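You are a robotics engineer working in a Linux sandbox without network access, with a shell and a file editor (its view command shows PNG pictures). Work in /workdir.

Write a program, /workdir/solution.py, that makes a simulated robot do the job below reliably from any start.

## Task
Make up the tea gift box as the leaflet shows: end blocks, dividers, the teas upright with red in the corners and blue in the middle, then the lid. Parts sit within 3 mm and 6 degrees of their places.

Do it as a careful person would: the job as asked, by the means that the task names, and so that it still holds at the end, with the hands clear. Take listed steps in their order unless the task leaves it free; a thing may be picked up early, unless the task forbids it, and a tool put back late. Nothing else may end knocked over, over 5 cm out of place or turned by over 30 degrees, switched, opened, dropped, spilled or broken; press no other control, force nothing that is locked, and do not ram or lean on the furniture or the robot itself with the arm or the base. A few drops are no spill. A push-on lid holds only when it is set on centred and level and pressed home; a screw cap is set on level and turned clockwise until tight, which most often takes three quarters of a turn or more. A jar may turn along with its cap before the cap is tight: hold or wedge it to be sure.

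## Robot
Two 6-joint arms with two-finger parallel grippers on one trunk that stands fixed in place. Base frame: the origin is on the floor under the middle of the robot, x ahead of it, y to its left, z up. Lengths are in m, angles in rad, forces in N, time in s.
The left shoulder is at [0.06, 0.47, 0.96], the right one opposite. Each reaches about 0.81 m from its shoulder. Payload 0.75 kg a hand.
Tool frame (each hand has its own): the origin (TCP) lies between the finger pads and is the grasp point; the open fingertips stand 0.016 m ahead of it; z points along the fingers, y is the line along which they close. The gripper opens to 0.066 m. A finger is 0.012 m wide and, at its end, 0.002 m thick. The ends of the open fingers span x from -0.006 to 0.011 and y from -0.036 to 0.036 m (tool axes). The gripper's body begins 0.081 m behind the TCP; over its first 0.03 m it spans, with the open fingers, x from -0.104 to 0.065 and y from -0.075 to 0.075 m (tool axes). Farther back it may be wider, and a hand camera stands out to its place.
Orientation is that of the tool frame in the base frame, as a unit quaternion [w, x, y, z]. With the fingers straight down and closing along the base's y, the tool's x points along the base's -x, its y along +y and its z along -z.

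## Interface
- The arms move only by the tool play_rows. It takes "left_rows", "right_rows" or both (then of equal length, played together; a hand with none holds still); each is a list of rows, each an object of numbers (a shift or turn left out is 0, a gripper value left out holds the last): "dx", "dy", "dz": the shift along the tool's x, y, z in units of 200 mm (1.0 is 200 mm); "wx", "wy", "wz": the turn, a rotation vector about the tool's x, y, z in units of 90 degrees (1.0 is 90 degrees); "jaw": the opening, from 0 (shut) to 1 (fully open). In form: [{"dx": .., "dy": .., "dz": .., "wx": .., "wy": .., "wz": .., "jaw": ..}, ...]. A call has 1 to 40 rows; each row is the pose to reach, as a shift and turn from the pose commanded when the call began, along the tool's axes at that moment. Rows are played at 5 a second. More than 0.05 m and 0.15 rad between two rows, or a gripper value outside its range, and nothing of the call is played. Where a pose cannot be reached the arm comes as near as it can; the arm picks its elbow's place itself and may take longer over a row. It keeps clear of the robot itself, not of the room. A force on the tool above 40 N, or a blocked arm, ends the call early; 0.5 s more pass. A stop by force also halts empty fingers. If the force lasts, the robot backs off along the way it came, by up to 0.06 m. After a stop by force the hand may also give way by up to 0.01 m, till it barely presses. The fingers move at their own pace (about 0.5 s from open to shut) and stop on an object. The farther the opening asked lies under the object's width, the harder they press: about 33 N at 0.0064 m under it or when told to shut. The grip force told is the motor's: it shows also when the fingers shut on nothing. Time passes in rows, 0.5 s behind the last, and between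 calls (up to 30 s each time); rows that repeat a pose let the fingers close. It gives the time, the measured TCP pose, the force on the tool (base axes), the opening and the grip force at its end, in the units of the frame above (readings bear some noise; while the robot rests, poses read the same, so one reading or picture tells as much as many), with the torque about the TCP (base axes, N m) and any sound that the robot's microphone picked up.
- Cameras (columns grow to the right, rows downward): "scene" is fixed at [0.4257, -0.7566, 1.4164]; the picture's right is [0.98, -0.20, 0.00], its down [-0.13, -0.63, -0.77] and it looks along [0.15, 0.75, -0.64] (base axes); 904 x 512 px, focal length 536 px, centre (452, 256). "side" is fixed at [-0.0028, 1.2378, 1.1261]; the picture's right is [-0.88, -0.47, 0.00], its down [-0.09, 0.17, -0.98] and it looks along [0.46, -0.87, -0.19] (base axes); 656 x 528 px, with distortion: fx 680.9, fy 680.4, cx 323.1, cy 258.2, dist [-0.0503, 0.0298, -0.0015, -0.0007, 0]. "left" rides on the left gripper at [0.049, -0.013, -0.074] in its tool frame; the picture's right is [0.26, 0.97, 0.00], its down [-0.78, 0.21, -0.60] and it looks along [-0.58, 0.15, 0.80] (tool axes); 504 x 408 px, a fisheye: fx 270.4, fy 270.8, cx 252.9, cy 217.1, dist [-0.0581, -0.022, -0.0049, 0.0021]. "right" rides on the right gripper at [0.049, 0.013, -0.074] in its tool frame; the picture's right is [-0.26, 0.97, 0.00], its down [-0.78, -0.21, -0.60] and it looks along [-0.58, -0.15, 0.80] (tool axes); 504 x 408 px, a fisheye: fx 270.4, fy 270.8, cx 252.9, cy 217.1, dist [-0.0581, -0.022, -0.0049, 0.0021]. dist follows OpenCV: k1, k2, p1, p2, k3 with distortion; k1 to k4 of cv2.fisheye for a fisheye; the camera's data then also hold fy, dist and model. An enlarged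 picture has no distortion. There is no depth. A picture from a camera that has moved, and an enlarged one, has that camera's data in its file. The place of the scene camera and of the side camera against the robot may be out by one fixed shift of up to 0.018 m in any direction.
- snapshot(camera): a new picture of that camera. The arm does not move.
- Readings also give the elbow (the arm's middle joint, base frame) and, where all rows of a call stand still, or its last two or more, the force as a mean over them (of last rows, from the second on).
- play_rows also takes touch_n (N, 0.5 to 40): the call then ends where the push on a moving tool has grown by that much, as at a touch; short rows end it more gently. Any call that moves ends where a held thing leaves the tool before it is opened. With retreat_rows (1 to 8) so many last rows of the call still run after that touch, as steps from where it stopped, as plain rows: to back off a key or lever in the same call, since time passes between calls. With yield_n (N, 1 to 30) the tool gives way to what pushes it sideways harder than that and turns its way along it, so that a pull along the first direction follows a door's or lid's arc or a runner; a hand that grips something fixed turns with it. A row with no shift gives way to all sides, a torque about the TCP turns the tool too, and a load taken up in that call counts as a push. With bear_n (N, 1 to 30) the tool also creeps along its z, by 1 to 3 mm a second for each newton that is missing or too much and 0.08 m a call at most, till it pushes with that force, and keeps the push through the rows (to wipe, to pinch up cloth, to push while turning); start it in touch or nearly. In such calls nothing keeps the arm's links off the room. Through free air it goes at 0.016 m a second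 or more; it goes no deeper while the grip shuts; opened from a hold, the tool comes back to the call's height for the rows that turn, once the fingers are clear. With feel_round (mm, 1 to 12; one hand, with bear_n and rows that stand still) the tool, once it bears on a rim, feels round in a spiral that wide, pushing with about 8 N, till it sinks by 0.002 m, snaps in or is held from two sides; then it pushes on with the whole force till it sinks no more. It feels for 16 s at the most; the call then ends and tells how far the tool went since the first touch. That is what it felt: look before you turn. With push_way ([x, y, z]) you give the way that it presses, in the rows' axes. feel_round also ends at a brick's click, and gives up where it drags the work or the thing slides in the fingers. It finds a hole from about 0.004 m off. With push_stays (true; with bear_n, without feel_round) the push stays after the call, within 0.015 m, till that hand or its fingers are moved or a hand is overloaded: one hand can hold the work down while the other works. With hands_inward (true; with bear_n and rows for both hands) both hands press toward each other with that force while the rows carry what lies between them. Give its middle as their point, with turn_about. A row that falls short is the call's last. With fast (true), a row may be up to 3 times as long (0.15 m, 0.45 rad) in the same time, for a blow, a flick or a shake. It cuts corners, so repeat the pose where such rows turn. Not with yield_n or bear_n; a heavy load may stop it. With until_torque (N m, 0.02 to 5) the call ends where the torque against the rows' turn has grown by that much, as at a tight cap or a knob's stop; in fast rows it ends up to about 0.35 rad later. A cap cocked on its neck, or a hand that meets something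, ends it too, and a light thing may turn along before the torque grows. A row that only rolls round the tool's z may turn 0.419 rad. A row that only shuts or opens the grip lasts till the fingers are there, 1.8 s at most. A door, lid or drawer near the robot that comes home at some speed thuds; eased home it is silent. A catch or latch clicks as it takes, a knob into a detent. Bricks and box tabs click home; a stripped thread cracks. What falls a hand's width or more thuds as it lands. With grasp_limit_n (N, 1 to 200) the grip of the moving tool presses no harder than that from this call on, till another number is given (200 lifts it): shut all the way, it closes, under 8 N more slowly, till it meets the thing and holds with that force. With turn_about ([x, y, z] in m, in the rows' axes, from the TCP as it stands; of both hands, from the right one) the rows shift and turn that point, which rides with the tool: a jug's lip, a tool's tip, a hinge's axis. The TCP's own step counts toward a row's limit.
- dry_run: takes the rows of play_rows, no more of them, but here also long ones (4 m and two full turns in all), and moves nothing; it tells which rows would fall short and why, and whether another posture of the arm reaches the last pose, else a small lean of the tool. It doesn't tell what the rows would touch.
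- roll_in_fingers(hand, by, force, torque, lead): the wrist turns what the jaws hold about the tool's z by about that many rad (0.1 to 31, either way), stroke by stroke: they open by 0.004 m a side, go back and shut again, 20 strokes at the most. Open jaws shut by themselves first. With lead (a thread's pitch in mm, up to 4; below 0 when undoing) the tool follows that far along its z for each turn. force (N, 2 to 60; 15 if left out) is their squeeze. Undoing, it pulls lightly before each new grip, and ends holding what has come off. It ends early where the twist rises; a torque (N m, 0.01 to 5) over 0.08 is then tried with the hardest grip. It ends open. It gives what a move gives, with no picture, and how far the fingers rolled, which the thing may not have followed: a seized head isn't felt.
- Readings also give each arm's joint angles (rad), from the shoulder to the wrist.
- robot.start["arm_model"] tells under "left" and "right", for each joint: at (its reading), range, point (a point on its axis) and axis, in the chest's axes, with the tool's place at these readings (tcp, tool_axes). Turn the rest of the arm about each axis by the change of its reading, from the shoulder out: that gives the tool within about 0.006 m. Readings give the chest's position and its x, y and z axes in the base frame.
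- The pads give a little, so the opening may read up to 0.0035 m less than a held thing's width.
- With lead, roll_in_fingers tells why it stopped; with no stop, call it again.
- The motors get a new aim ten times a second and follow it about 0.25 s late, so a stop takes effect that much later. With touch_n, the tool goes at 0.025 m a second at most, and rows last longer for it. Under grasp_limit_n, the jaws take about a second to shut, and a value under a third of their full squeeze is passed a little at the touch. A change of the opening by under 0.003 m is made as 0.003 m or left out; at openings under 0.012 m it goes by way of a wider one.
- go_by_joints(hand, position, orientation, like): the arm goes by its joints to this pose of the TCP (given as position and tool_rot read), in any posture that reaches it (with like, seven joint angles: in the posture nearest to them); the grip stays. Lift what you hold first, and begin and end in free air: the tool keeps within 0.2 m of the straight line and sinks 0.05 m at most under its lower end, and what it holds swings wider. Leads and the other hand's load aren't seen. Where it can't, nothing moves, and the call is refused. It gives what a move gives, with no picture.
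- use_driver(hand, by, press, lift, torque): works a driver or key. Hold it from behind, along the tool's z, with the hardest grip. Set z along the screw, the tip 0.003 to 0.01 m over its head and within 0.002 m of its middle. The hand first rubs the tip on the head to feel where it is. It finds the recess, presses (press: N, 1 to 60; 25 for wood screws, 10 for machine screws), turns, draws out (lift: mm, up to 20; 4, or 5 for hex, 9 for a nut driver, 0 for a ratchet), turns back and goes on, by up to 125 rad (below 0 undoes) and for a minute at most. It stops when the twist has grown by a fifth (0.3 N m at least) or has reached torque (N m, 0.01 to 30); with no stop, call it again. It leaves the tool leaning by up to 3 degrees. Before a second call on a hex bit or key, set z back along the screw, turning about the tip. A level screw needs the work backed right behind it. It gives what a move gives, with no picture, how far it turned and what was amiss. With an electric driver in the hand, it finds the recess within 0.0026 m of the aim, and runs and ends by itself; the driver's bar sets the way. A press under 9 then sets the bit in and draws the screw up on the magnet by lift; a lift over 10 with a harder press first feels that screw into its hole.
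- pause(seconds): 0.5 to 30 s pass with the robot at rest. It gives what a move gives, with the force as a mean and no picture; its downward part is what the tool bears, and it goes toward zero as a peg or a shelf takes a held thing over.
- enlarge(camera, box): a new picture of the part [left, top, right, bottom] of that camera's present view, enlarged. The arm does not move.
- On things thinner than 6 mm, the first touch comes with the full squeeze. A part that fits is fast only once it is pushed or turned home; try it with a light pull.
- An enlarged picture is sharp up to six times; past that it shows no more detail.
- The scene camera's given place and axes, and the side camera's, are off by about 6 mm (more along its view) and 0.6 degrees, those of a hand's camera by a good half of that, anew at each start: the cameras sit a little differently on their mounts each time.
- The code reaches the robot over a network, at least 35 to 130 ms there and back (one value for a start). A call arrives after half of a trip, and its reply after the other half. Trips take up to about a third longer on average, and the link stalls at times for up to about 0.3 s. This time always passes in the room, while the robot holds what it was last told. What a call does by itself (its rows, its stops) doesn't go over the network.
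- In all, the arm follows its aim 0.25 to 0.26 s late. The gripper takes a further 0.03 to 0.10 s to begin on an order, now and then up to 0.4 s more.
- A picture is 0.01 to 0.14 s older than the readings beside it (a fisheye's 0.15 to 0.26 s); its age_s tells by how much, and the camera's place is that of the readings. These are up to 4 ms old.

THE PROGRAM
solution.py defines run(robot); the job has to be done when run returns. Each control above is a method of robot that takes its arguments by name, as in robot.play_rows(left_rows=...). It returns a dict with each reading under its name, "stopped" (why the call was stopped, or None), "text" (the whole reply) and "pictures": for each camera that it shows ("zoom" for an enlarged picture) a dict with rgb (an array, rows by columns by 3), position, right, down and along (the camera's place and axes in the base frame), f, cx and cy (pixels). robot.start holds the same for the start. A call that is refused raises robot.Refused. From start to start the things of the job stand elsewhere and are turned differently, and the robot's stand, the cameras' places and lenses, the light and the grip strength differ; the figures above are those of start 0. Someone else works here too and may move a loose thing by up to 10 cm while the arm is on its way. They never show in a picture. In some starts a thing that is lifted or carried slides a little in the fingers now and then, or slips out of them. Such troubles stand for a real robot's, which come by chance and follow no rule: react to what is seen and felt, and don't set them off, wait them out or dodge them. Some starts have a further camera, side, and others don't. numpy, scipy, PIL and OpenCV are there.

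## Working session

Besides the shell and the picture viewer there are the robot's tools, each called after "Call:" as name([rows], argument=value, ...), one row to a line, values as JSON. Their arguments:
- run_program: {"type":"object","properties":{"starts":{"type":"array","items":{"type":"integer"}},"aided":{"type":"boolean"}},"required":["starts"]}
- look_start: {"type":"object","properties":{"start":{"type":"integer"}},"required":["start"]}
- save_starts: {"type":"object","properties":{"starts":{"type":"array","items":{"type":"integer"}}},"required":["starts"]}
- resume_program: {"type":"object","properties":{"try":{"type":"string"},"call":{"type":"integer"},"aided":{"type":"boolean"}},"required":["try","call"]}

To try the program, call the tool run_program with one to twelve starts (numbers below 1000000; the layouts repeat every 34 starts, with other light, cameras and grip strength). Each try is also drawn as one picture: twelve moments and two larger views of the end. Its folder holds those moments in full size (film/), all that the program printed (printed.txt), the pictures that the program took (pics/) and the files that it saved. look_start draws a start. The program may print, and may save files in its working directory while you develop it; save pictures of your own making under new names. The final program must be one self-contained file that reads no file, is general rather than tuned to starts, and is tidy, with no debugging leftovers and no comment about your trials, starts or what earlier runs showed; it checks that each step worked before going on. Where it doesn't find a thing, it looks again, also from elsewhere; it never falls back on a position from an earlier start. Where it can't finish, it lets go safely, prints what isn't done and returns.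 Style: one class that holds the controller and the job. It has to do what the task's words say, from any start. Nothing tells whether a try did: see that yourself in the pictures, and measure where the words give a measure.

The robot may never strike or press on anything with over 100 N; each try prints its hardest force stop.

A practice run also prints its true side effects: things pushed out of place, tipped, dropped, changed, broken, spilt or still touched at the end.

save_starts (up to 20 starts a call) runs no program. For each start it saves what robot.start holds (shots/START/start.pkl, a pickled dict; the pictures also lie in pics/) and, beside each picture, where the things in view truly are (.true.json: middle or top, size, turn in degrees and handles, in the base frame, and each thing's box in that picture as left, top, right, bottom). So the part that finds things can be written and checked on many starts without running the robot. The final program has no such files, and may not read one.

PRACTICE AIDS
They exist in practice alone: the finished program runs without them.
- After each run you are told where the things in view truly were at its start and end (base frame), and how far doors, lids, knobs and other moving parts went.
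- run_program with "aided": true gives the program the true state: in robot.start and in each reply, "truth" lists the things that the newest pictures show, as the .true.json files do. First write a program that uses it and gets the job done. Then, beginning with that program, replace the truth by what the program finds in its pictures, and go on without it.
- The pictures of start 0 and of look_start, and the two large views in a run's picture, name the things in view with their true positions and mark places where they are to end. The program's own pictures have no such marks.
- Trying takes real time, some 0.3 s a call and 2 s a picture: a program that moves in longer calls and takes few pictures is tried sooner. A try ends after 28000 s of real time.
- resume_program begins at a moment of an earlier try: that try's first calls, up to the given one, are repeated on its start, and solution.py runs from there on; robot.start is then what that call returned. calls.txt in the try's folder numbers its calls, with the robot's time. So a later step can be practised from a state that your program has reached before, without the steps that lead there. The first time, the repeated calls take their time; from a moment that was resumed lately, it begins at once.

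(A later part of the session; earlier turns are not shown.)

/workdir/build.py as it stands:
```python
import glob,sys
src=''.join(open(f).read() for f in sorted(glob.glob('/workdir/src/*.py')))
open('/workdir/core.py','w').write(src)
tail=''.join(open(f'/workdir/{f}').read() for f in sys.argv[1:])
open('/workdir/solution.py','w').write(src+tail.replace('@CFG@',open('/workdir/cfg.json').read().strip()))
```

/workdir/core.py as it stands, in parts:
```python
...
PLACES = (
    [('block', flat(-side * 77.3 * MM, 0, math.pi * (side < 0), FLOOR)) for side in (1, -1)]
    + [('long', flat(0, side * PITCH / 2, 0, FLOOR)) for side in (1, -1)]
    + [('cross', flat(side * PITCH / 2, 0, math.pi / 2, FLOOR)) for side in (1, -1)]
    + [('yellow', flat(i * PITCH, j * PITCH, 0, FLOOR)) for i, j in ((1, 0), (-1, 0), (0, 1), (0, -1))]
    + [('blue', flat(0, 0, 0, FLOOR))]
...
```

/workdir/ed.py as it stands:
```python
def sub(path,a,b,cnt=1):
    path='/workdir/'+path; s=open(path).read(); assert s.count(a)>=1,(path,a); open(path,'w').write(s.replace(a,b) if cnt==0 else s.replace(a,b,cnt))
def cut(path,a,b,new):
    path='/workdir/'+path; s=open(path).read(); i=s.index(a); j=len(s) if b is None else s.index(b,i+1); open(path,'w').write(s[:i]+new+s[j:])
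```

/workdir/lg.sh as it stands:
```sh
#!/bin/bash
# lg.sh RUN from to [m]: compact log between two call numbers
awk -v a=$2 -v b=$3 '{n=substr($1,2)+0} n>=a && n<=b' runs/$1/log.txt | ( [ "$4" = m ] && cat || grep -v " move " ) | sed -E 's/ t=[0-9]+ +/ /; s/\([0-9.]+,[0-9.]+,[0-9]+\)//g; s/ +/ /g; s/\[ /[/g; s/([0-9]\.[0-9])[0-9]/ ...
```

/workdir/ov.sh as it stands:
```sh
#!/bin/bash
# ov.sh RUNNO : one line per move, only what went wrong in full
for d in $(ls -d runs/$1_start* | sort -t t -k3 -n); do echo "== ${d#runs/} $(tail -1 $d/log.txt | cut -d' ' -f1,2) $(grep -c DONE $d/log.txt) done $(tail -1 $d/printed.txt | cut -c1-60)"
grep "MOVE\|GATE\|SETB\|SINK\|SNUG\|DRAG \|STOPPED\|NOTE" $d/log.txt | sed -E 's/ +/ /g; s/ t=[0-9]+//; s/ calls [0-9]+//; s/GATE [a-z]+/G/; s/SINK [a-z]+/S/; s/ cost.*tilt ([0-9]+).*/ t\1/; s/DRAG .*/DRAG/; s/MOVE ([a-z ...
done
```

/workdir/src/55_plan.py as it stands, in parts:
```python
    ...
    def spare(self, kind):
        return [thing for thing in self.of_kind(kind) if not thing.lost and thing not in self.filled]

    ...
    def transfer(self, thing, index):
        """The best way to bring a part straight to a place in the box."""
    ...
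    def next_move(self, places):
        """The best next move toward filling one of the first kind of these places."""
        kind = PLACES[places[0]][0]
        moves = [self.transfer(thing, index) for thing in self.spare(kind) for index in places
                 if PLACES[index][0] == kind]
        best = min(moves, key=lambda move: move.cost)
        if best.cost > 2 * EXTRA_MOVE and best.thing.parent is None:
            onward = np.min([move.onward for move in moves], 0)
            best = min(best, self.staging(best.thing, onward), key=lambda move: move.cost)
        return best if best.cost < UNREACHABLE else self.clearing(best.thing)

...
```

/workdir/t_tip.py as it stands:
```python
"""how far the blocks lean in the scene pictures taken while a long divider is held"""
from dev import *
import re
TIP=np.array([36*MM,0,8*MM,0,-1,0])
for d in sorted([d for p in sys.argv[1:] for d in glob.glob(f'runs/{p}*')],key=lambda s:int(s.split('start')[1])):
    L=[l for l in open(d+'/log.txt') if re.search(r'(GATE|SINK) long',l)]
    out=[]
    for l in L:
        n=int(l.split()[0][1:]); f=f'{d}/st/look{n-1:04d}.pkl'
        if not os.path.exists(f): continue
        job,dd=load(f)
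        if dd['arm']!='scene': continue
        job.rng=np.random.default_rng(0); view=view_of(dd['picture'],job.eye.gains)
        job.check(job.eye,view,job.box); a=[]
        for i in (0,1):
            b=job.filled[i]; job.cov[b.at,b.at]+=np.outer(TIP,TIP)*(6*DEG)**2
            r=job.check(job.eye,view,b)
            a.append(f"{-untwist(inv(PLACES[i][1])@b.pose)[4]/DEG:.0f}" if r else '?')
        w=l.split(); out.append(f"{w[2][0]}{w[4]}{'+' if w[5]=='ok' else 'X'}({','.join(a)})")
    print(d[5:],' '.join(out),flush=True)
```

```bash
cd /workdir && grep -n "VIEW\|TRIM\|MOVE\|DRAG\|SETB\|SNUG\|GATE\|SINK" runs/039_start131/log.txt | awk -F: '{print $2}' | awk '{n=substr($1,2)+0} n>=395 && n<=830' | sed -E 's/ t=[0-9]+ +/ /; s/ +/ /g; s/\[ /[/g' | cut -c1-330
```

```text
#397 GATE block 40 ok calls 10
#416 VIEW blo [-0.3 -0.5 0.3 -0.1 -0. -0. ] | blo [-0.3 0.6 0.7 0. 0.2 0.1]
#416 DRAG [0.4 0.01] -13.99009544732025 -> [0.39 0.08] -20.435156938728223
#433 DRAGGED [-0.69 -1.62 0. 0. 0. -0.09]
#433 MOVE long left place 2 cost 0.1 tilt 7 [0.3 0.27]
#462 GATE long 67 ok calls 14
#470 GATE long 54 ok calls 8
#482 SINK long 5 ok
#489 VIEW blo [0.3 -0.2 0.3 -0. -0.1 0.1] | blo [-0.1 -0.5 0.8 0.1 0.1 -0.2] | lon [-1. 0.5 -0. 0.3 -0.1 0.1]
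#489 MOVE long left place 3 cost 0.3 tilt 7 [0.36 0.29]
#518 GATE long 67 ok calls 14
#526 GATE long 54 ok calls 8
#538 SINK long 5 ok
#545 VIEW blo [0.1 0.4 0.6 0. 0.1 -0.4] | blo [1.5 -0.3 1. 0.2 -0.9 0.1] | lon [-0.7 0.2 0.8 0. 0.1 0.3] | lon [-0.7 0.4 0.5 -0.2 0.1 0. ]
#545 MOVE cross left place 5 cost 0.1 tilt 0 [0.32 0.28]
#570 GATE cross 40 ok calls 10
#579 GATE cross 22 BLOCKED calls 9
#588 GATE cross 22 ok calls 9
#592 SINK cross 5 ok
#593 TRIM cross 1 [-2.05 0.03] [-0.03 -0.29 2.06]
#600 VIEW blo [-1.2 0.7 1. -0.1 0. -0.1] | blo [0.9 -0.6 0.8 0. -0.2 0. ] | lon [-1.4 -0.1 0.6 -0.2 -0. -0. ] | lon [-1.2 -0.3 0.6 -0.2 0.2 -0.1] | cro [-0.9 -1.2 1.4 0.1 -1. 0.1]
#600 MOVE cross left place 4 cost 0.4 tilt 7 [0.38 0.29]
#625 GATE cross 40 ok calls 10
#634 GATE cross 22 ok calls 9
#638 SINK cross 5 ok
#638 TRIM cross 0 [-0.65 -0.31] [-0.65 -0.31 2. ]
#645 VIEW blo [-0.9 0.7 0.9 -0. -0. -0.2] | blo [0.7 -0.4 0.8 -0. 0. -0.1] | lon [-0.6 -0.1 0.7 -0.2 -0.2 -0.1] | lon [-1.2 -0.3 0.5 -0.2 0.1 -0.1] | cro [0.5 -0.3 0.8 0.4 -0.5 -0.6] | cro [-0.1 -1. 1.2 -0.3 -0.7 0. ]
#645 DRAG [0.39 0.08] -21.076523585813426 -> [0.39 -0.04] -120.74295441459296
#663 DRAGGED [-4.65 1.92 0. 0. 0. 1.3 ]
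#663 MOVE yellow right place 6 cost 0.0 tilt 7 [0.31 -0.14]
#688 GATE yellow 60 ok calls 9
#699 GATE yellow 40 ok calls 11
#707 SINK yellow 5 ok
#709 TRIM yellow 2 [-1.96 -0.14] [-0.27 0.28 0.17]
#716 VIEW blo [-0.1 0. 0.6 0.1 -0.1 -0.2] | blo [0.5 0.5 1.1 -0.1 0.1 0.1] | lon [0.2 -0.6 0.9 0.1 -0.2 -0.2] | lon [-0.4 -0.7 0.6 -0. -0. -0.1] | cro [0.5 0.3 1.4 -0. 0.1 -0.5] | cro [0.2 -0.3 1.1 -0.2 -0.2 0.1] | yel [-0.3 0.2 0.6 -0.3 -0.2 -0. ]
#716 MOVE yellow right place 9 cost 0.3 tilt 14 [0.57 -0.51]
#740 GATE yellow 60 ok calls 9
#749 GATE yellow 40 ok calls 9
#757 SINK yellow 5 ok
#759 TRIM yellow 2 [-1.68 0.33] [0.31 -0.41 0.76]
#766 VIEW blo [-0.1 0. 0.6 0.1 -0.1 -0.2] | blo [0.6 0.9 0.9 0.5 0.2 -0. ] | lon [0.2 -0.6 0.9 0.2 -0.2 -0.1] | lon [-0.2 -0.7 0.6 0.1 -0. -0.1] | cro [0.6 0.1 1.3 -0.1 0.2 0.8] | cro [0.3 -0.2 1.1 -0.2 -0.2 0.1] | yel [-0.1 0.3 0.6 -0.3 -0.3 -0. ] | yel [-1.9 2.1 0.4 0. -0.3 0. ]
#766 SETBACK the yellow does not lie in its place
#766 MOVE yellow right place 9 cost 0.3 tilt 14 [0.42 -0.4 ]
#792 GATE yellow 60 BLOCKED calls 9
#801 GATE yellow 60 BLOCKED calls 9
#810 GATE yellow 60 BLOCKED calls 9
#819 GATE yellow 60 BLOCKED calls 9
#828 GATE yellow 60 BLOCKED calls 9
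```

View /workdir/runs/039_start131/film.png

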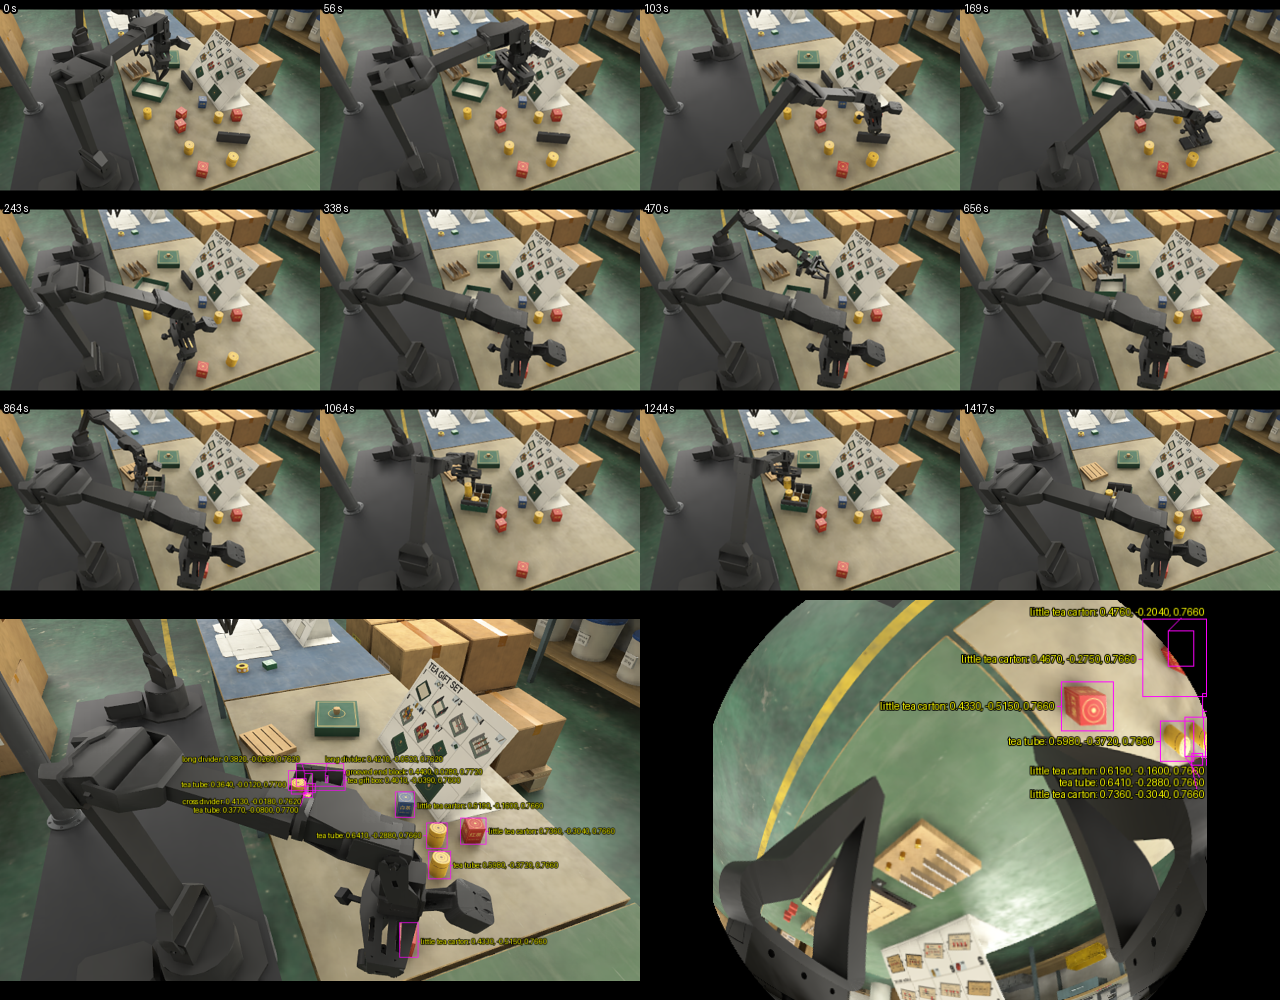

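```bash
cd /workdir && W=220 ./lg.sh 039_start131 1040 1120 m | head -90
```

```text
#1040 move r 3 L0.3 miss [1.3 -2.9 -3.0] F [-0.3, 1.3, -8.2] 
#1041 move r 3 L0.2 miss [-1.1 0.1 0.2] F [-0.9, -2.3, -6.7] 
#1044 eye E: box yel!NO** | H [-1.1 0.0 1.4 -0.3 -4.8 -0.4] S [-0.7 1.0 76.8 0.0 -0.0 -0.0]
#1044 look r box yel?** blo?* lon cro lon | H [-1.1 0.0 1.4 -0.3 -4.8 -0.4] S [-0.6 1. 76.7 0.1 -0.0 -0.2]
#1045 move r 1 L0.3 miss [-2.5 -4.5 -12. ] F [0.9, 1.9, 4.8] 
#1048 eye E: box yel?** | H [-1.1 0.0 1.4 -0.3 -4.8 -0.4] S [-6.5 0.9 55.1 0.0 1.4 -0.0]
#1048 look r yel?** box blo* lon cro | H [-1.1 0.0 1.4 -0.3 -4.9 -0.4] S [-6.6 1.5 55.6 0.1 1.4 0.1 ]
#1051 eye E: box yel!NO** | H [-1.1 0.0 1.4 -0.3 -4.9 -0.4] S [-6.8 1.5 55.1 0.1 1.5 0.1 ]
#1051 look r yel?** box blo* lon cro | H [-1.1 0.0 1.4 -0.3 -4.9 -0.4] S [-6.9 1.6 55.1 0.0 1.5 0.1]
#1051 SETBACK the yellow is not seen where it should be
#1053 STEP 7
#1053 NOTE again 2
#1054 move r 1 L0.3 miss [-1. -0.3 -0.3] F [0.5, 0.5, -7.1] 
#1055 move r 13 L0.2 miss [-2.3 -2.0 -2.8] F [9.1, 4.6, -2.1] 
#1057 look r yel?** red!NO** red?** yel!NO** blu!NO** red?** | H [-1.1 0.0 1.4 -0.3 -4.9 -0.4] S [-289.2 -137.7 72.6 -0.0 0.4 -30.4]
#1058 move r 3 L0.7 miss [-1.8 -2.8 -3.2] F [2.9, 1.9, 4.6] 
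#1060 look r yel?** red?** yel blu | H [-1.1 0.0 1.4 -0.3 -4.9 -0.4] S [-289.4 -137. 4.1 0.1 0.3 -30.2]
#1061 move r 2 L0 miss [1.1 -0.0 -0.7 ] F [-7.3, -4.4, 4.5] 
#1062 jaws r 62 -> 61.6 0.0
#1063 move r 2 L0.3 miss [0.4 0.1 1.0] F [-0.4, -0.9, -8.5] 
#1065 look r yel!NO** red yel 
#1065 DONE yellow [-379.4 270.2 -4. -0. -0. -160.9]
#1065 STEP 7
#1065 NOTE survey right 1 ['red']
#1066 move r 1 L0.3 miss [1.0 0.1 0.2] F [-0.5, -1.2, -9.0] 
#1067 move r 14 L0.2 miss [-1.2 -0.7 -1.0] F [-10.8, -6.4, -7.5] 
#1070 move r 13 L0.2 miss [-0.9 1.7 1.9] F [9.9, -4.8, 3.2] 
#1070 look r box blo lon cro lon cro blo yel red yel red yel yel** blu red 
#1071 move r 13 L0.2 miss [-0.1 1.0 -2.5] F [-10.9, -6.0, 1.6] 
#1073 look r red yel red yel 
#1073 SIDE red [0.4 -0.2] 6 evidence inf
#1074 move r 6 L0.2 miss [-1.3 -0.6 1.1] F [11.0, 6.8, -1.3] 
#1076 look r yel red red yel 
#1076 SIDE yellow [0.3 -0.3] 19 evidence 5.2
#1076 MOVE yellow right place UP cost 23.6 tilt 41 [0.3 -0.3]
#1077 move r 10 L0.2 miss [-0.5 0.1 -1.4 ] F [-15.1, -4.8, 2.3] 
#1079 look r yel red 
#1080 move r 2 L0.7 miss [0.0 1.0 -1.2] F [-12.0, -4.9, 4.6] 
#1082 look r yel red 
#1083 move r 1 L0.6 miss [3.6 1.3 15.1] F [-16.3, -8.8, 29.7] 
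#1084 move r 1 L0.3 miss [6.3 -1.9 6.8] F [7.4, 1.1, 22.5] 
#1085 move r 1 L0.6 miss [3.9 2.1 14.4] F [-5.2, -3.6, 36.5] 
#1086 move r 1 L0.3 miss [5.2 -1.2 5.6] F [11.1, 1.7, 26.7] 
#1087 STOPPED stopped (right hand): the force on the tool passed its limit at 40 N (the readings are from after the stop); the commanded pose is now the measured one
#1088 move r 1 L0.6 miss [3.2 2.6 14.9] F [6.0, 1.8, 6.3] 
#1088 SETBACK stopped (right hand): the force on the tool passed its limit at 40 N (the readings are from after the stop); the commanded pose is now the measured one
#1088 STEP 7
#1088 MOVE yellow right place UP cost 22.9 tilt 34 [0.3 -0.3]
#1089 move r 3 L0.3 miss [-2.0 1.2 -1.9] F [-0.2, -0.4, -7.6] 
#1090 move r 4 L0.2 miss [-0.1 0.0 -4.1] F [15.9, 6.9, -5.4] 
#1092 look r yel red red 
#1093 move r 2 L0.7 miss [-1.4 1.2 -6.7] F [-11.1, -5.2, 3.8] 
#1095 look r yel red 
#1096 move r 1 L0.3 miss [-0.9 -1.7 -1.0] F [12.4, 5.8, -7.8] 
#1097 move r 1 L0.6 miss [-0.1 -2.2 -3.2] F [-12.3, -4.4, 4.5] 
#1098 move r 1 L0.6 miss [3.4 -1.8 8.6 ] F [-12.2, -8.4, 22.1] 
#1099 move r 1 L0.3 miss [-0.3 4.2 -0.3] F [12.7, 6.5, -5.1] 
#1100 move r 1 L0.6 miss [-1.4 1.5 -3.6] F [-7.0, -2.6, 4.0] 
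#1101 move r 1 L0.3 miss [-0.8 1.9 -0.8] F [0.8, -1.0, -6.7] 
#1102 move r 1 L0.6 miss [-1.3 -2.3 -2.7] F [-10.6, -4.9, 4.0] 
#1103 move r 1 L0.3 miss [-1.0 1.3 -0.5] F [12.0, 5.5, -8.2] 
#1104 move r 1 L0.6 miss [-0.9 -0.5 -1.1] F [-11.2, -5.0, 4.5] 
#1105 jaws r 0 -> 39.6 8.8
#1106 move r 4 L0.3 miss [2.0 -0.1 0.5] F [0.3, -0.1, -7.4] 
#1108 look r yel red?** | H [-1.8 0.3 0.7 -0.1 -0.6 0.3]
#1109 move r 30 L0.2 miss [-1.4 0.5 -0.6] F [1.5, 1.9, 2.3] 
#1111 look r yel red | H [-1.4 0.2 0.6 -0.0 3.9 0.2]
#1112 move r 3 L0.7 miss [-2.5 -0.7 0.8] F [1.3, 2.8, 3.2] 
#1114 look r yel red | H [-1.4 0.2 0.6 -0.0 4.0 0.2]
#1115 move r 3 L0 miss [-0.9 0.6 1.3] F [-8.0, -6.9, 10.1] 
#1116 jaws r 66 -> 65.6 0.0
#1117 move r 2 L0.3 miss [0.9 0.8 0.2] F [7.7, 7.2, -8.0] 
#1119 look r yel red 
#1119 DONE yellow [0.3 -0.3]
#1119 STEP 7
#1119 MOVE yellow right place 9 cost 0.6 tilt 7 [0.3 -0.3]
#1120 move r 1 L0.3 miss [0.3 0.4 -0.2] F [7.2, 8.5, -7.5] 
```

```bash
cd /workdir && W=220 ./lg.sh 039_start20 195 300 m | head -120
```

```text
#195 move r 1 L0.3 miss [1.5 -0.4 -0.6] F [0.2, 0.4, -7.6] 
#196 move r 1 L0.6 miss [4.0 -6.1 8.7] F [4.9, -4.7, 15.3] 
#197 move r 1 L0.3 miss [1.7 1.9 0.2] F [-0.5, 0.7, -6.0] 
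#198 move r 1 L0.6 miss [-1.3 1.8 -4.4] F [-3.1, 1.1, 3.4] 
#199 move r 1 L0.3 miss [-0.0 0.1 -0.4] F [0.2, 0.8, -7.8] 
#200 move r 1 L0.6 miss [-0.2 -0.1 -1.0] F [1.3, -0.2, 4.0] 
#201 jaws r 0 -> 55.4 25.8
#202 move r 4 L0.3 miss [-0.0 0.4 -1.5] F [1.1, -0.6, -8.0] 
#204 look r blo yel yel | H [0.4 0.0 1.7 -0.1 0.0 -0.0]
#205 move r 16 L0.2 miss [-3.0 -0.0 -1.6] F [-19.6, -5.1, -0.5] 
#207 look r blo red red** yel | H [0.4 0.0 1.7 -0.2 0.1 -0.1 ]
#208 move r 3 L0.7 miss [-3.1 -1.0 -3.5] F [-8.1, -2.9, 2.9] 
#210 look r blo | H [0.4 0.0 1.7 -0.2 0.1 -0.1 ]
#211 move r 2 L0 miss [-0.5 0.4 0.1] F [-3.6, -0.9, 3.6] 
#212 jaws r 66 -> 66.0 0.1
#213 move r 1 L0.3 miss [0.9 -0.0 1.7] F [2.0, 1.4, -7.4] 
#215 look r blo 
#215 DONE block [0.5 -0.3 ]
#215 STEP 1
#215 MOVE block right place UP cost 21.5 tilt 34 [0.5 -0.3 ]
#216 move r 2 L0.3 miss [-0.1 -0.0 -0.3] F [2.6, 0.4, -7.8] 
#217 move r 11 L0.2 miss [1.8 1.8 2.3] F [11.4, 7.1, -6.3] 
#219 look r blo red red?** yel 
#220 move r 3 L0.7 miss [0.9 0.7 -0.3] F [0.5, 1.6, 4.9] 
#222 look r blo red** 
#223 move r 1 L0.6 miss [1.0 -0.4 0.0] F [1.2, 1.8, 4.3] 
#224 jaws r 0 -> 55.1 25.5
#225 STOPPED stopped in row 4 (right hand): the held thing left the tool; the commanded pose is now the measured one
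#226 move r 4 L0.3 miss [0.2 1.2 1.0] F [4.9, 3.8, -2.5] 
#226 SETBACK stopped in row 4 (right hand): the held thing left the tool; the commanded pose is now the measured one
#229 jaws r 66 -> 66.0 0.0
#229 STEP 1
#229 NOTE survey right 1 ['block']
#230 move r 16 L0.2 miss [-1.6 -1.1 2.1] F [1.4, 0.9, -6.0] 
#233 move r 11 L0.2 miss [-0.9 0.6 1.6] F [8.4, -4.9, 2.0] 
#233 look r lid red red yel yel blu 
#234 move r 11 L0.2 miss [0.4 -0.7 -1.4] F [-14.1, -5.6, -0.8] 
#236 look r blo red red yel 
#236 SIDE block [0.5 -0.3] 169 evidence inf
#236 MOVE block right place UP cost 23.4 tilt 34 [0.5 -0.3]
#237 move r 16 L0.2 miss [-0.0 -0.3 -1.2] F [11.8, 6.9, -5.5] 
#239 look r blo red red 
#240 move r 3 L0.7 miss [-0.2 1.2 -0.8] F [1.2, 1.3, 5.0] 
#242 look r blo red red 
#243 move r 1 L0.6 miss [-0.8 0.4 1.0] F [-6.9, -3.4, 6.2] 
#244 jaws r 0 -> 55.1 25.5
#245 STOPPED stopped in row 4 (right hand): the held thing left the tool; the commanded pose is now the measured one
#246 move r 4 L0.3 miss [-0.9 0.9 -0.5 ] F [4.7, 2.7, -0.9] 
#246 SETBACK stopped in row 4 (right hand): the held thing left the tool; the commanded pose is now the measured one
#249 jaws r 66 -> 66.0 0.1
#249 STEP 1
#249 NOTE survey right 1 ['block']
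#250 move r 16 L0.2 miss [1.2 -0.3 -1.0] F [1.7, 1.6, -6.2] 
#253 move r 11 L0.2 miss [-1.4 -1.6 0.8] F [9.4, -5.4, 3.3] 
#253 look r lid red red yel yel blu 
#254 move r 11 L0.2 miss [-1.4 -1.4 -2.7] F [-15.0, -4.1, -0.4] 
#256 look r blo red red yel 
#256 SIDE block [0.5 -0.3 ] 170 evidence inf
#256 MOVE block right place UP cost 22.3 tilt 34 [0.5 -0.3 ]
#257 move r 16 L0.2 miss [0.2 -2.3 -1.2] F [12.3, 6.5, -6.1] 
#259 look r blo red red 
#260 move r 3 L0.7 miss [-0.1 -2.2 0.1] F [1.8, 1.1, 3.6] 
#262 look r blo!NO** red 
#262 SETBACK the block has moved
#262 STEP 1
#263 move r 3 L0.3 miss [-0.8 -0.1 -1.6] F [0.4, 0.1, -8.6] 
#264 move r 16 L0.2 miss [-0.2 -0.1 -2.0] F [-12.3, -5.1, -0.8] 
#266 look r blo red red red 
#266 SIDE block [0.5 -0.3] 171 evidence inf
#266 MOVE block right place UP cost 23.4 tilt 34 [0.5 -0.3]
#267 move r 19 L0.2 miss [0.5 1.5 0.5] F [9.7, 7.0, -5.5] 
#269 look r blo red red 
#270 move r 3 L0.7 miss [0.3 2.0 -0.7] F [0.0, 0.9, 3.4] 
#272 look r blo red red 
#273 move r 1 L0.6 miss [0.8 2.2 1.5] F [-6.0, -3.2, 5.5] 
#274 move r 1 L0.3 miss [0.7 0.9 -0.6] F [7.8, 4.9, -9.6] 
#275 move r 1 L0.6 miss [0.6 -2.5 0.2] F [-5.8, -3.1, 7.2] 
#276 move r 1 L0.3 miss [0.3 1.4 -0.3] F [7.1, 4.8, -8.9] 
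#277 move r 1 L0.6 miss [-0.1 -1.2 0.4] F [0.8, 0.6, 4.3] 
#278 jaws r 0 -> 55.1 25.2
#279 move r 4 L0.3 miss [-1.6 -0.1 -1.7] F [0.4, -0.5, -8.6] 
#281 look r blo red red | H [0.7 0.0 -0.3 0.2 0.2 -0.0]
#282 move r 19 L0.2 miss [-0.3 -0.5 -0.3] F [-6.5, 10.1, -0.3] 
#284 look r blo yel yel box | H [0.6 0.0 -0.3 0.2 0.1 -0.0]
#285 move r 3 L0.7 miss [-1.4 0.2 -0.9] F [1.0, -1.2, 3.9] 
#287 look r blo yel yel | H [0.6 0.0 -0.3 0.2 0.1 -0.0]
#288 move r 3 L0 miss [0.2 -0.6 2.2] F [-1.9, -0.6, 7.7] 
#289 jaws r 66 -> 66.0 0.2
#290 move r 1 L0.3 miss [0.8 -0.7 1.0] F [0.2, 0.0, -7.2] 
#292 look r blo yel yel 
#292 DONE block [0.3 -0.6]
#292 STEP 1
#292 MOVE block right place UP cost 21.4 tilt 34 [0.3 -0.6]
#293 move r 2 L0.3 miss [-0.5 0.3 2.4 ] F [0.8, -1.0, -7.1] 
#294 move r 13 L0.2 miss [0.1 0.3 -2.3] F [-11.7, 6.0, -0.8] 
#296 look r blo yel yel 
#297 move r 1 L0.7 miss [-0.0 -1.2 0.6] F [2.1, -1.3, 4.0] 
#299 look r blo yel yel 
#300 move r 1 L0.6 miss [0.1 -0.2 -0.4] F [2.1, -1.9, 4.6] 
```

```bash
cd /workdir && python - <<'E'
from ed import sub
sub('src/55_plan.py','''        """The best next move toward filling one of the first kind of these places."""
        kind = PLACES[places[0]][0]
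        moves = [self.transfer(thing, index) for thing in self.spare(kind) for index in places
                 if PLACES[index][0] == kind]
''','''        """The best next move toward filling one of the first kind of these places.

        A part that lies amiss in the box has to be the next one, as it takes up the room.
        """
        kind = PLACES[places[0]][0]
        things = [thing for thing in self.spare(kind) if thing.parent is self.box] or self.spare(kind)
        moves = [self.transfer(thing, index) for thing in things for index in places if PLACES[index][0] == kind]
''')
E
for d in runs/0[2-3]*_start*; do [ -f $d/log.txt ] && awk -v d=$d '/ MOVE /{m=$4" "$5" "$7} /left the tool/ && /STOPPED/{print d, $1, m, $7, $8}' $d/log.txt; done; grep -l "left the tool" runs/03[67]*/printed.txt; ls runs | wc -l
```

```text
runs/022_start40 #154 red right None 4 (right
runs/023_start55 #76 block right None 4 (right
runs/026_start62 #463 yellow right 9 4 (right
runs/026_start68 #770 lid left 15 7 (left
runs/031_start89 #634 yellow left None 4 (left
runs/031_start90 #202 block left 0 2 (left
runs/033_start104 #680 blue right None 29 (right
runs/033_start105 #722 red right 11 11 (right
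runs/033_start105 #786 red right 11 3 (right
runs/039_start20 #225 block right UP 4 (right
runs/039_start20 #245 block right UP 4 (right
runs/037_start123/printed.txt
runs/037_start131/printed.txt
123
```

```bash
cd /workdir && echo '{"topple":[7,10,12]}' > cfg.json && python build.py tail.py tail_dev.py && python -c "import solution"
```

```text
(no output)
```

Call:
run_program(starts=[130,132,11,27])

```text
start 130: the program ran to its end; ended at 1323 s after 1183 calls; force stops 0; side effects: none; picture: runs/040_start130/film.png
truly, at the start (base frame, m): tea gift box middle [0.49, 0.12, 0.76], turned -90.0 degrees; grooved end block middle [0.635, 0.039, 0.768], turned 176.0 degrees; grooved end block middle [0.493, -0.11, 0.768], turned 26.0 degrees; long divider middle [0.309, 0.386, 0.768], turned -88.0 degrees; cross divider middle [0.341, 0.387, 0.768], turned -88.0 degrees; long divider middle [0.373, 0.388, 0.768], turned -88.0 degrees; cross divider middle [0.405, 0.39, 0.768], turned -88.0 degrees; little tea carton middle [0.575, -0.391, 0.766], turned -160.0 degrees; tea tube middle [0.314, 0.026, 0.766], turned -141.0 degrees; little tea carton middle [0.33, -0.272, 0.766], turned -146.0 degrees; tea tube middle [0.602, -0.126, 0.766], turned -15.0 degrees; little tea carton middle [0.577, -0.277, 0.766], turned 19.0 degrees; tea tube middle [0.358, -0.141, 0.766], turned -159.0 degrees; little tea carton middle [0.342, -0.046, 0.766], turned 171.0 degrees; tea tube middle [0.696, -0.193, 0.766], turned 137.0 degrees; little tea carton middle [0.491, -0.334, 0.766], turned -88.0 degrees
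truly, at the end (base frame, m): tea gift box middle [0.42, 0.075, 0.76], turned -41.0 degrees; grooved end block middle [0.361, 0.126, 0.772], turned 139.0 degrees; grooved end block middle [0.478, 0.025, 0.772], turned -41.0 degrees; long divider middle [0.435, 0.093, 0.762], turned -41.0 degrees; cross divider middle [0.437, 0.061, 0.762], turned 49.0 degrees; long divider middle [0.404, 0.058, 0.762], turned -41.0 degrees; cross divider middle [0.402, 0.091, 0.762], turned 49.0 degrees; little tea carton middle [0.488, 0.08, 0.77], turned 139.0 degrees; tea tube middle [0.384, 0.107, 0.77], turned -106.0 degrees; little tea carton middle [0.414, 0.143, 0.77], turned -131.0 degrees; tea tube middle [0.454, 0.045, 0.77], turned -95.0 degrees; little tea carton middle [0.419, 0.075, 0.77], turned -131.0 degrees; tea tube middle [0.389, 0.04, 0.77], turned 178.0 degrees; little tea carton middle [0.352, 0.072, 0.77], turned -131.0 degrees; tea tube middle [0.45, 0.111, 0.77], turned 171.0 degrees; little tea carton middle [0.425, 0.01, 0.77], turned -41.0 degrees
Setback: the cross does not go in
Setback: toppled on purpose
Setback: the yellow has moved
Setback: toppled on purpose
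Setback: stopped in row 4 (right hand): the held thing left the tool; the commanded pose is now the measured one
Setback: toppled on purpose
The gift box is made up.

start 132: the program ran to its end; ended at 1101 s after 1024 calls; force stops 0; side effects: none; picture: runs/040_start132/film.png
truly, at the start (base frame, m): tea gift box middle [0.407, 0.007, 0.76], turned 78.0 degrees; grooved end block middle [0.586, 0.059, 0.768], turned 89.0 degrees; grooved end block middle [0.413, -0.159, 0.768], turned 101.0 degrees; long divider middle [0.31, 0.288, 0.768], turned -95.0 degrees; cross divider middle [0.342, 0.285, 0.768], turned -95.0 degrees; long divider middle [0.373, 0.282, 0.768], turned -95.0 degrees; cross divider middle [0.405, 0.279, 0.768], turned -95.0 degrees; little tea carton middle [0.453, -0.226, 0.766], turned -58.0 degrees; tea tube middle [0.361, -0.281, 0.766], turned -90.0 degrees; little tea carton middle [0.482, -0.384, 0.766], turned -155.0 degrees; tea tube middle [0.478, -0.498, 0.766], turned -115.0 degrees; little tea carton middle [0.641, -0.121, 0.766], turned 105.0 degrees; tea tube middle [0.544, -0.057, 0.766], turned -23.0 degrees; little tea carton middle [0.533, -0.287, 0.766], turned 33.0 degrees; tea tube middle [0.524, -0.177, 0.766], turned 83.0 degrees; little tea carton middle [0.342, -0.397, 0.766], turned 144.0 degrees
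truly, at the end (base frame, m): tea gift box middle [0.397, -0.037, 0.76], turned 8.0 degrees; grooved end block middle [0.473, -0.026, 0.772], turned 8.0 degrees; grooved end block middle [0.32, -0.049, 0.772], turned -172.0 degrees; long divider middle [0.394, -0.014, 0.762], turned -171.0 degrees; cross divider middle [0.374, -0.041, 0.762], turned -82.0 degrees; long divider middle [0.4, -0.06, 0.762], turned -171.0 degrees; cross divider middle [0.42, -0.034, 0.762], turned -82.0 degrees; little tea carton middle [0.355, -0.09, 0.77], turned -81.0 degrees; tea tube middle [0.404, -0.083, 0.77], turned -81.0 degrees; little tea carton middle [0.449, -0.075, 0.77], turned -171.0 degrees; tea tube middle [0.35, -0.043, 0.77], turned -63.0 degrees; little tea carton middle [0.397, -0.037, 0.77], turned -81.0 degrees; tea tube middle [0.443, -0.031, 0.77], turned 1.0 degrees; little tea carton middle [0.344, 0.003, 0.77], turned -171.0 degrees; tea tube middle [0.389, 0.01, 0.77], turned 108.0 degrees; little tea carton middle [0.436, 0.016, 0.77], turned 99.0 degrees
Setback: the cross does not go in
Setback: the yellow has moved
Setback: toppled on purpose
Setback: toppled on purpose
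Setback: toppled on purpose
The gift box is made up.

start 11: the program ran to its end; ended at 1274 s after 1124 calls; force stops 0; side effects: none; picture: runs/040_start11/film.png
truly, at the start (base frame, m): tea gift box middle [0.436, 0.106, 0.76], turned -178.0 degrees; grooved end block middle [0.533, -0.207, 0.768], turned 142.0 degrees; grooved end block middle [0.616, -0.156, 0.768], turned -5.0 degrees; long divider middle [0.311, 0.32, 0.768], turned -76.0 degrees; cross divider middle [0.342, 0.328, 0.768], turned -76.0 degrees; long divider middle [0.373, 0.336, 0.768], turned -76.0 degrees; cross divider middle [0.404, 0.343, 0.768], turned -76.0 degrees; little tea carton middle [0.452, -0.383, 0.766], turned -104.0 degrees; tea tube middle [0.47, -0.302, 0.766], turned 89.0 degrees; little tea carton middle [0.341, -0.007, 0.766], turned -3.0 degrees; tea tube middle [0.494, -0.452, 0.766], turned -53.0 degrees; little tea carton middle [0.348, -0.301, 0.766], turned 45.0 degrees; tea tube middle [0.373, -0.187, 0.766], turned 128.0 degrees; little tea carton middle [0.47, -0.04, 0.766], turned -147.0 degrees; tea tube middle [0.638, 0.07, 0.766], turned -80.0 degrees; little tea carton middle [0.283, -0.191, 0.766], turned 43.0 degrees
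truly, at the end (base frame, m): tea gift box middle [0.367, 0.02, 0.76], turned 50.0 degrees; grooved end block middle [0.318, -0.04, 0.772], turned -129.0 degrees; grooved end block middle [0.416, 0.079, 0.772], turned 50.0 degrees; long divider middle [0.348, 0.034, 0.762], turned 50.0 degrees; cross divider middle [0.352, 0.001, 0.762], turned -39.0 degrees; long divider middle [0.385, 0.004, 0.762], turned 50.0 degrees; cross divider middle [0.382, 0.037, 0.762], turned -39.0 degrees; little tea carton middle [0.373, -0.046, 0.77], turned -39.0 degrees; tea tube middle [0.404, -0.011, 0.77], turned 125.0 degrees; little tea carton middle [0.36, 0.086, 0.77], turned 50.0 degrees; tea tube middle [0.33, 0.049, 0.77], turned 72.0 degrees; little tea carton middle [0.367, 0.02, 0.77], turned 142.0 degrees; tea tube middle [0.336, -0.017, 0.77], turned 154.0 degrees; little tea carton middle [0.433, 0.027, 0.77], turned -129.0 degrees; tea tube middle [0.398, 0.056, 0.77], turned -22.0 degrees; little tea carton middle [0.3, 0.012, 0.77], turned -39.0 degrees
Setback: toppled on purpose
Setback: toppled on purpose
Setback: toppled on purpose
The gift box is made up.

start 27: the program ran to its end; ended at 1336 s after 1171 calls; force stops 0; side effects: none; picture: runs/040_start27/film.png
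truly, at the start (base frame, m): tea gift box middle [0.613, 0.191, 0.76], turned 97.0 degrees; grooved end block middle [0.575, 0.037, 0.768], turned -116.0 degrees; grooved end block middle [0.6, -0.068, 0.768], turned 82.0 degrees; long divider middle [0.32, 0.298, 0.768], turned -97.0 degrees; cross divider middle [0.352, 0.294, 0.768], turned -97.0 degrees; long divider middle [0.383, 0.29, 0.768], turned -97.0 degrees; cross divider middle [0.415, 0.286, 0.768], turned -97.0 degrees; little tea carton middle [0.318, -0.364, 0.766], turned 61.0 degrees; tea tube middle [0.3, 0.002, 0.766], turned 36.0 degrees; little tea carton middle [0.395, -0.091, 0.766], turned -12.0 degrees; tea tube middle [0.425, -0.171, 0.766], turned -10.0 degrees; little tea carton middle [0.343, -0.187, 0.766], turned 8.0 degrees; tea tube middle [0.418, 0.134, 0.766], turned -12.0 degrees; little tea carton middle [0.476, -0.358, 0.766], turned -165.0 degrees; tea tube middle [0.451, 0.044, 0.766], turned 109.0 degrees; little tea carton middle [0.335, -0.291, 0.766], turned 36.0 degrees
truly, at the end (base frame, m): tea gift box middle [0.503, 0.253, 0.76], turned 80.0 degrees; grooved end block middle [0.489, 0.176, 0.772], turned -100.0 degrees; grooved end block middle [0.517, 0.328, 0.772], turned 79.0 degrees; long divider middle [0.48, 0.257, 0.762], turned -101.0 degrees; cross divider middle [0.507, 0.276, 0.762], turned -11.0 degrees; long divider middle [0.526, 0.248, 0.762], turned -101.0 degrees; cross divider middle [0.499, 0.23, 0.762], turned -10.0 degrees; little tea carton middle [0.541, 0.197, 0.77], turned 80.0 degrees; tea tube middle [0.51, 0.298, 0.77], turned -151.0 degrees; little tea carton middle [0.557, 0.291, 0.77], turned -10.0 degrees; tea tube middle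 [0.494, 0.206, 0.77], turned -12.0 degrees; little tea carton middle [0.504, 0.252, 0.77], turned -10.0 degrees; tea tube middle [0.456, 0.261, 0.77], turned 33.0 degrees; little tea carton middle [0.465, 0.307, 0.77], turned 169.0 degrees; tea tube middle [0.548, 0.244, 0.77], turned 135.0 degrees; little tea carton middle [0.447, 0.214, 0.77], turned -10.0 degrees
Setback: toppled on purpose
Setback: the yellow has moved
Setback: toppled on purpose
Setback: toppled on purpose
The gift box is made up.
```

```bash
cd /workdir && ./ov.sh 040; python t_tip.py 040 | tail -20
```

```text
== 040_start11 #1124 t=1274 21 done The gift box is made up.
 stage-red DRAG blo blo
  #186 M lon l3 t0 | G 67 ok | G 54 X | G 54 X | G 54 ok | S 5 ok
 SNUG lon cro cro stage-red DRAG yel
  #515 M yel r8 t14 | NOTE topple yellow [ 0.52 -0.47 0.06] 0.028979617271142954 | !toppled on purpose | NOTE survey right 1 ['yellow']
 yel yel yel yel
  #723 M blu r10 t14 | NOTE topple blue [ 0.35 -0.4 0.06] 0.00017571827586099578 | !toppled on purpose | NOTE survey right 1 ['blue']
 blu blu red
  #877 M red r12 t7 | NOTE topple red [ 0.48 -0.25 0.05] 0.0014208137322356607 | !toppled on purpose | NOTE survey right 1 ['red']
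 red
  #929 M red r12 t7 | G 60 ok | G 40 X | G 40 ok | S 17 ok
 red red lid
== 040_start27 #1171 t=1336 25 done The gift box is made up.
 DRAG blo DRAG stage-blo blo DRAG lon lon cro cro yel
  #464 M yel l6 t7 | NOTE topple yellow [0.51 0.53 0.05] 0.09608598031968418 | !toppled on purpose | NOTE survey left 1 ['yellow']
 yel yel
  #561 M yel l8 t14 | !yellow has moved
 yel stage-yel yel stage-blu
  #715 M blu l10 t7 | NOTE topple blue [0.46 0.48 0.05] 4.405207917211338e-06 | !toppled on purpose | NOTE survey left 1 ['blue']
 blu blu red stage-red
  #888 M red l12 t7 | NOTE topple red [0.45 0.55 0.05] 0.09852659269510468 | !toppled on purpose | NOTE survey left 1 ['red']
 red red stage-red red stage-red
  #1075 M red l11 t14 | G 60 ok | G 40 X | G 40 ok | S 17 ok
 lid
== 040_start130 #1183 t=1323 22 done The gift box is made up.
 DRAG blo stage-blo blo
  #176 M lon l2 t7 | G 67 ok | G 54 X | G 54 X | G 54 ok | S 5 ok
 SNUG
  #260 M lon l3 t14 | G 67 ok | G 54 X | G 54 ok | S 5 ok
  #322 M cro l4 t7 | G 40 ok | G 22 ok | S 5 X | !cross does not go in | NOTE again 1 | G 40 ok | G 22 ok | S 5 ok
 cro stage-yel DRAG yel
  #538 M yel r8 t21 | NOTE topple yellow [ 0.39 -0.4 0.06] 0.02766054845467342 | !toppled on purpose | NOTE survey right 1 ['yellow']
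 yel yel
  #640 M yel r9 t42 | !yellow has moved
 yel stage-yel yel
  #780 M blu r10 t28 | NOTE topple blue [ 0.41 -0.32 0.06] 0.015299141179850094 | !toppled on purpose | NOTE survey right 1 ['blue']
  #806 M blu rUP t34 | STOP | STOP | !SLIP | NOTE survey right 1 ['blue']
 blu red
  #921 M red r13 t21 | NOTE topple red [ 0.37 -0.34 0.06] 0.005461061109246036 | !toppled on purpose | NOTE survey right 1 ['red']
 red red red stage-red red lid
== 040_start132 #1024 t=1101 19 done The gift box is made up.
 blo blo DRAG lon lon
  #253 M cro l4 t7 | G 40 ok | G 22 ok | S 5 X | !cross does not go in | NOTE again 1 | G 40 ok | G 22 ok | S 5 ok
 cro DRAG
  #391 M yel r9 t7 | !yellow has moved
 yel
  #446 M yel r7 t7 | NOTE topple yellow [ 0.41 -0.52 0.06] 0.010416273593559308 | !toppled on purpose | NOTE survey right 1 ['yellow']
 yel yel yel yel
  #647 M blu r10 t35 | NOTE topple blue [ 0.61 -0.42 0.06] 0.008105218840413316 | !toppled on purpose | NOTE survey right 1 ['blue']
 blu blu red
  #792 M red r12 t14 | NOTE topple red [ 0.57 -0.26 0.06] 0.0626192575774798 | !toppled on purpose | NOTE survey right 1 ['red']
 red red red red lid
040_start11 G67+(-0,3) G54X(0,5) G54X(0,4) G54+(-0,4) S5+(0,1) G67+(0,-0) G54+(0,4) S5+(0,1)
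040_start27 G67+(-0,0) G54+(2,-0) S5+(-0,1) G67+(-0,0) G54+(2,0) S5+(-0,1)
040_start130 G67+(0,-0) G54X(0,3) G54X(?,-0) G54+(?,3) S5+(?,-1) G67+(0,?) G54X(0,?) G54+(0,?) S5+(0,?)
040_start132 G67+(?,-0) G54+(?,3) S5+(?,-0) G67+(?,-0) G54+(?,2) S5+(?,-0)
```

```bash
cd /workdir && W=200 ./lg.sh 040_start132 275 300 m; echo; W=200 ./lg.sh 040_start130 345 372 m; grep -c "SINK cross 5 BLOCKED" runs/03[3-9]*/log.txt | grep -v ":0"
```

```text
#277 eye E: box? cro | H [-0.2 0.1 0.8 0.1 0.9 0.0] S [-1.1 2.4 28.1 0.5 0.0 0.2]
#277 look l cro box** lon lon blo blo | H [-0.1 0.1 0.8 0.2 1.1 0.0] S [-1.3 2.4 28.0 0.6 -0.1 0.5]
#277 GATE cross 40 ok calls 9
#278 move l 1 L0.3 miss [-0.7 0.2 -1.7] F [-10.1, 12.3, 1.6] 
#281 eye E: box? cro | H [-0.1 0.1 0.9 0.2 0.9 0.0] S [-1.1 -0.4 28.0 0.0 0.2 0.0]
#281 look l cro box lon lon blo blo | H [-0.1 0.1 0.8 0.2 1.1 0. ] S [-0.8 -0.2 28.0 0.0 0.0 -0. ]
#282 move l 1 L0.6 miss [-0.0 -0.9 0.6 ] F [-5.4, 5.1, 4.3] 
#283 move l 1 L0 miss [1.2 -0.8 1.2] F [2.5, -3.8, 3.7] 
#286 eye E: box cro? | H [-0.1 0.1 0.8 0.2 1.1 -0. ] S [0.3 -0.2 12.4 -0.1 0.0 0.5]
#286 look l cro box?** lon lon blo blo | H [-0.1 0.1 0.7 0.2 1.6 0.0] S [-0.8 0.0 12.2 -0.1 -0.4 0.1]
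#286 GATE cross 22 ok calls 9
#287 move l 3 L0 miss [-0.3 -0.9 3.1 ] F [-9.6, 11.5, 8.6] 
#290 eye E: box | H [-0.1 0.1 0.7 0.2 1.5 0.0] S [0.3 -0.9 3.7 -0.1 -0.1 0.3]
#290 look l cro box?** lon lon* blo blo? | H [-0.7 0.1 0.9 0.2 4.9 -0.0] S [0.7 -0.5 3.6 -0.1 -3.5 -0.5]
#291 move l 1 L0 miss [-0.4 -1.3 2.8] F [-10.0, 12.6, 7.4] 
#294 eye E: box | H [-0.7 0.1 0.9 0.2 4.9 -0.0] S [0.2 -1.4 3.5 -0.3 -0.3 -0.4]
#294 look l cro box** lon lon* blo blo | H [-0.8 0.1 0.9 0.2 7.0 -0.0] S [0.0 -0.1 3.2 -0.3 -2.5 -0.6]
#294 SINK cross 5 BLOCKED
#294 SETBACK the cross does not go in
#296 STEP 4
#296 NOTE again 1
#297 move l 4 L0.3 miss [-0.1 0.6 0.1] F [0.2, -0.2, -8.0] 
#298 move l 3 L0.2 miss [-0.5 1.0 -2.0] F [-11.6, 14.1, -0.5] 

#347 eye E: box | H [0.7 0.2 0.3 0.6 1.1 0.1] S [0.8 0.6 29.1 0.1 -0.0 -0.0]
#347 look l cro box** lon lon blo blo | H [0.6 0.3 0.4 0.7 2.4 0.1] S [1.3 0.8 29.4 0.3 -1.2 -0.2]
#347 GATE cross 40 ok calls 10
#348 move l 1 L0.3 miss [0.0 0.5 -0.0] F [-12.2, 12.2, 1.5] 
#351 eye E: box | H [0.6 0.3 0.4 0.7 2.4 0.1] S [0.4 -0.1 29.4 -0.1 0.1 0.2]
#351 look l cro box lon lon blo blo | H [0.6 0.3 0.3 0.7 2.4 0.1 ] S [1.1 -0.3 29.6 -0.0 0.1 0.2]
#352 move l 1 L0.6 miss [0.6 0.6 0.0] F [1.9, -1.3, 4.5] 
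#353 move l 1 L0 miss [0.3 0.6 -0.6] F [2.6, -1.5, 4.2] 
#356 eye E: box | H [0.6 0.3 0.3 0.7 2.4 0.1 ] S [0.7 0.4 11.4 0.1 -0.1 -0.1]
#356 look l cro box lon lon blo | H [0.5 0.3 0.1 0.6 2.2 0.0] S [1.0 -0.1 10.7 0.0 0.2 -0.3]
#356 GATE cross 22 ok calls 9
#357 move l 3 L0 miss [-0.0 -0.5 3.7] F [-0.7, 0.1, 11.8] 
#360 eye E: box | H [0.5 0.3 0.1 0.6 2.2 0.0] S [0.1 -0.7 4.6 -0.3 0.0 -0.2]
#360 look l cro box? lon lon blo | H [0.6 0.3 0.1 0.9 4.1 0.1] S [1.1 -0.6 4.8 -0.0 -1.8 -0.3]
#361 move l 1 L0 miss [0.1 -0.8 3.9] F [-11.9, 10.0, 7.6] 
#364 eye E: box | H [0.6 0.3 0.1 0.9 4.1 0.1] S [0.2 -1.3 4.6 -0.3 -0.1 -0.0]
#364 look l cro box lon lon blo | H [0.7 0.3 0.1 1.2 5.6 0.1] S [1.2 -0.6 4.5 -0.0 -1.4 -0.2]
#364 SINK cross 5 BLOCKED
#364 SETBACK the cross does not go in
#366 STEP 4
#366 NOTE again 1
#367 move l 3 L0.3 miss [-0.0 -0.7 -0.0] F [0.0, -1.1, -7.5] 
#368 move l 3 L0.2 miss [-0.7 0.1 -0.8] F [-13.6, 11.6, -0.4] 
#371 eye E: box | H [0.7 0.3 0.1 1.2 5.6 0.1] S [1.2 -0.1 75.1 -0.0 0.1 -2.9]
#371 look l box cro lon blo | H [2.4 0.3 0.2 1.0 4.9 0.2 ] S [3.8 -1.8 75.3 -0.2 0.5 -3.2]
#372 move l 2 L0.3 miss [-1.1 0.1 -1.1] F [1.3, -1.0, 4.3] 
runs/033_start106/log.txt:1
runs/033_start108/log.txt:8
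runs/035_start118/log.txt:1
```

```bash
cd /workdir && echo '{}' > cfg.json && python build.py tail.py tail_dev.py && python -c "import solution" && cp -r src old/src_041
```

```text
(no output)
```

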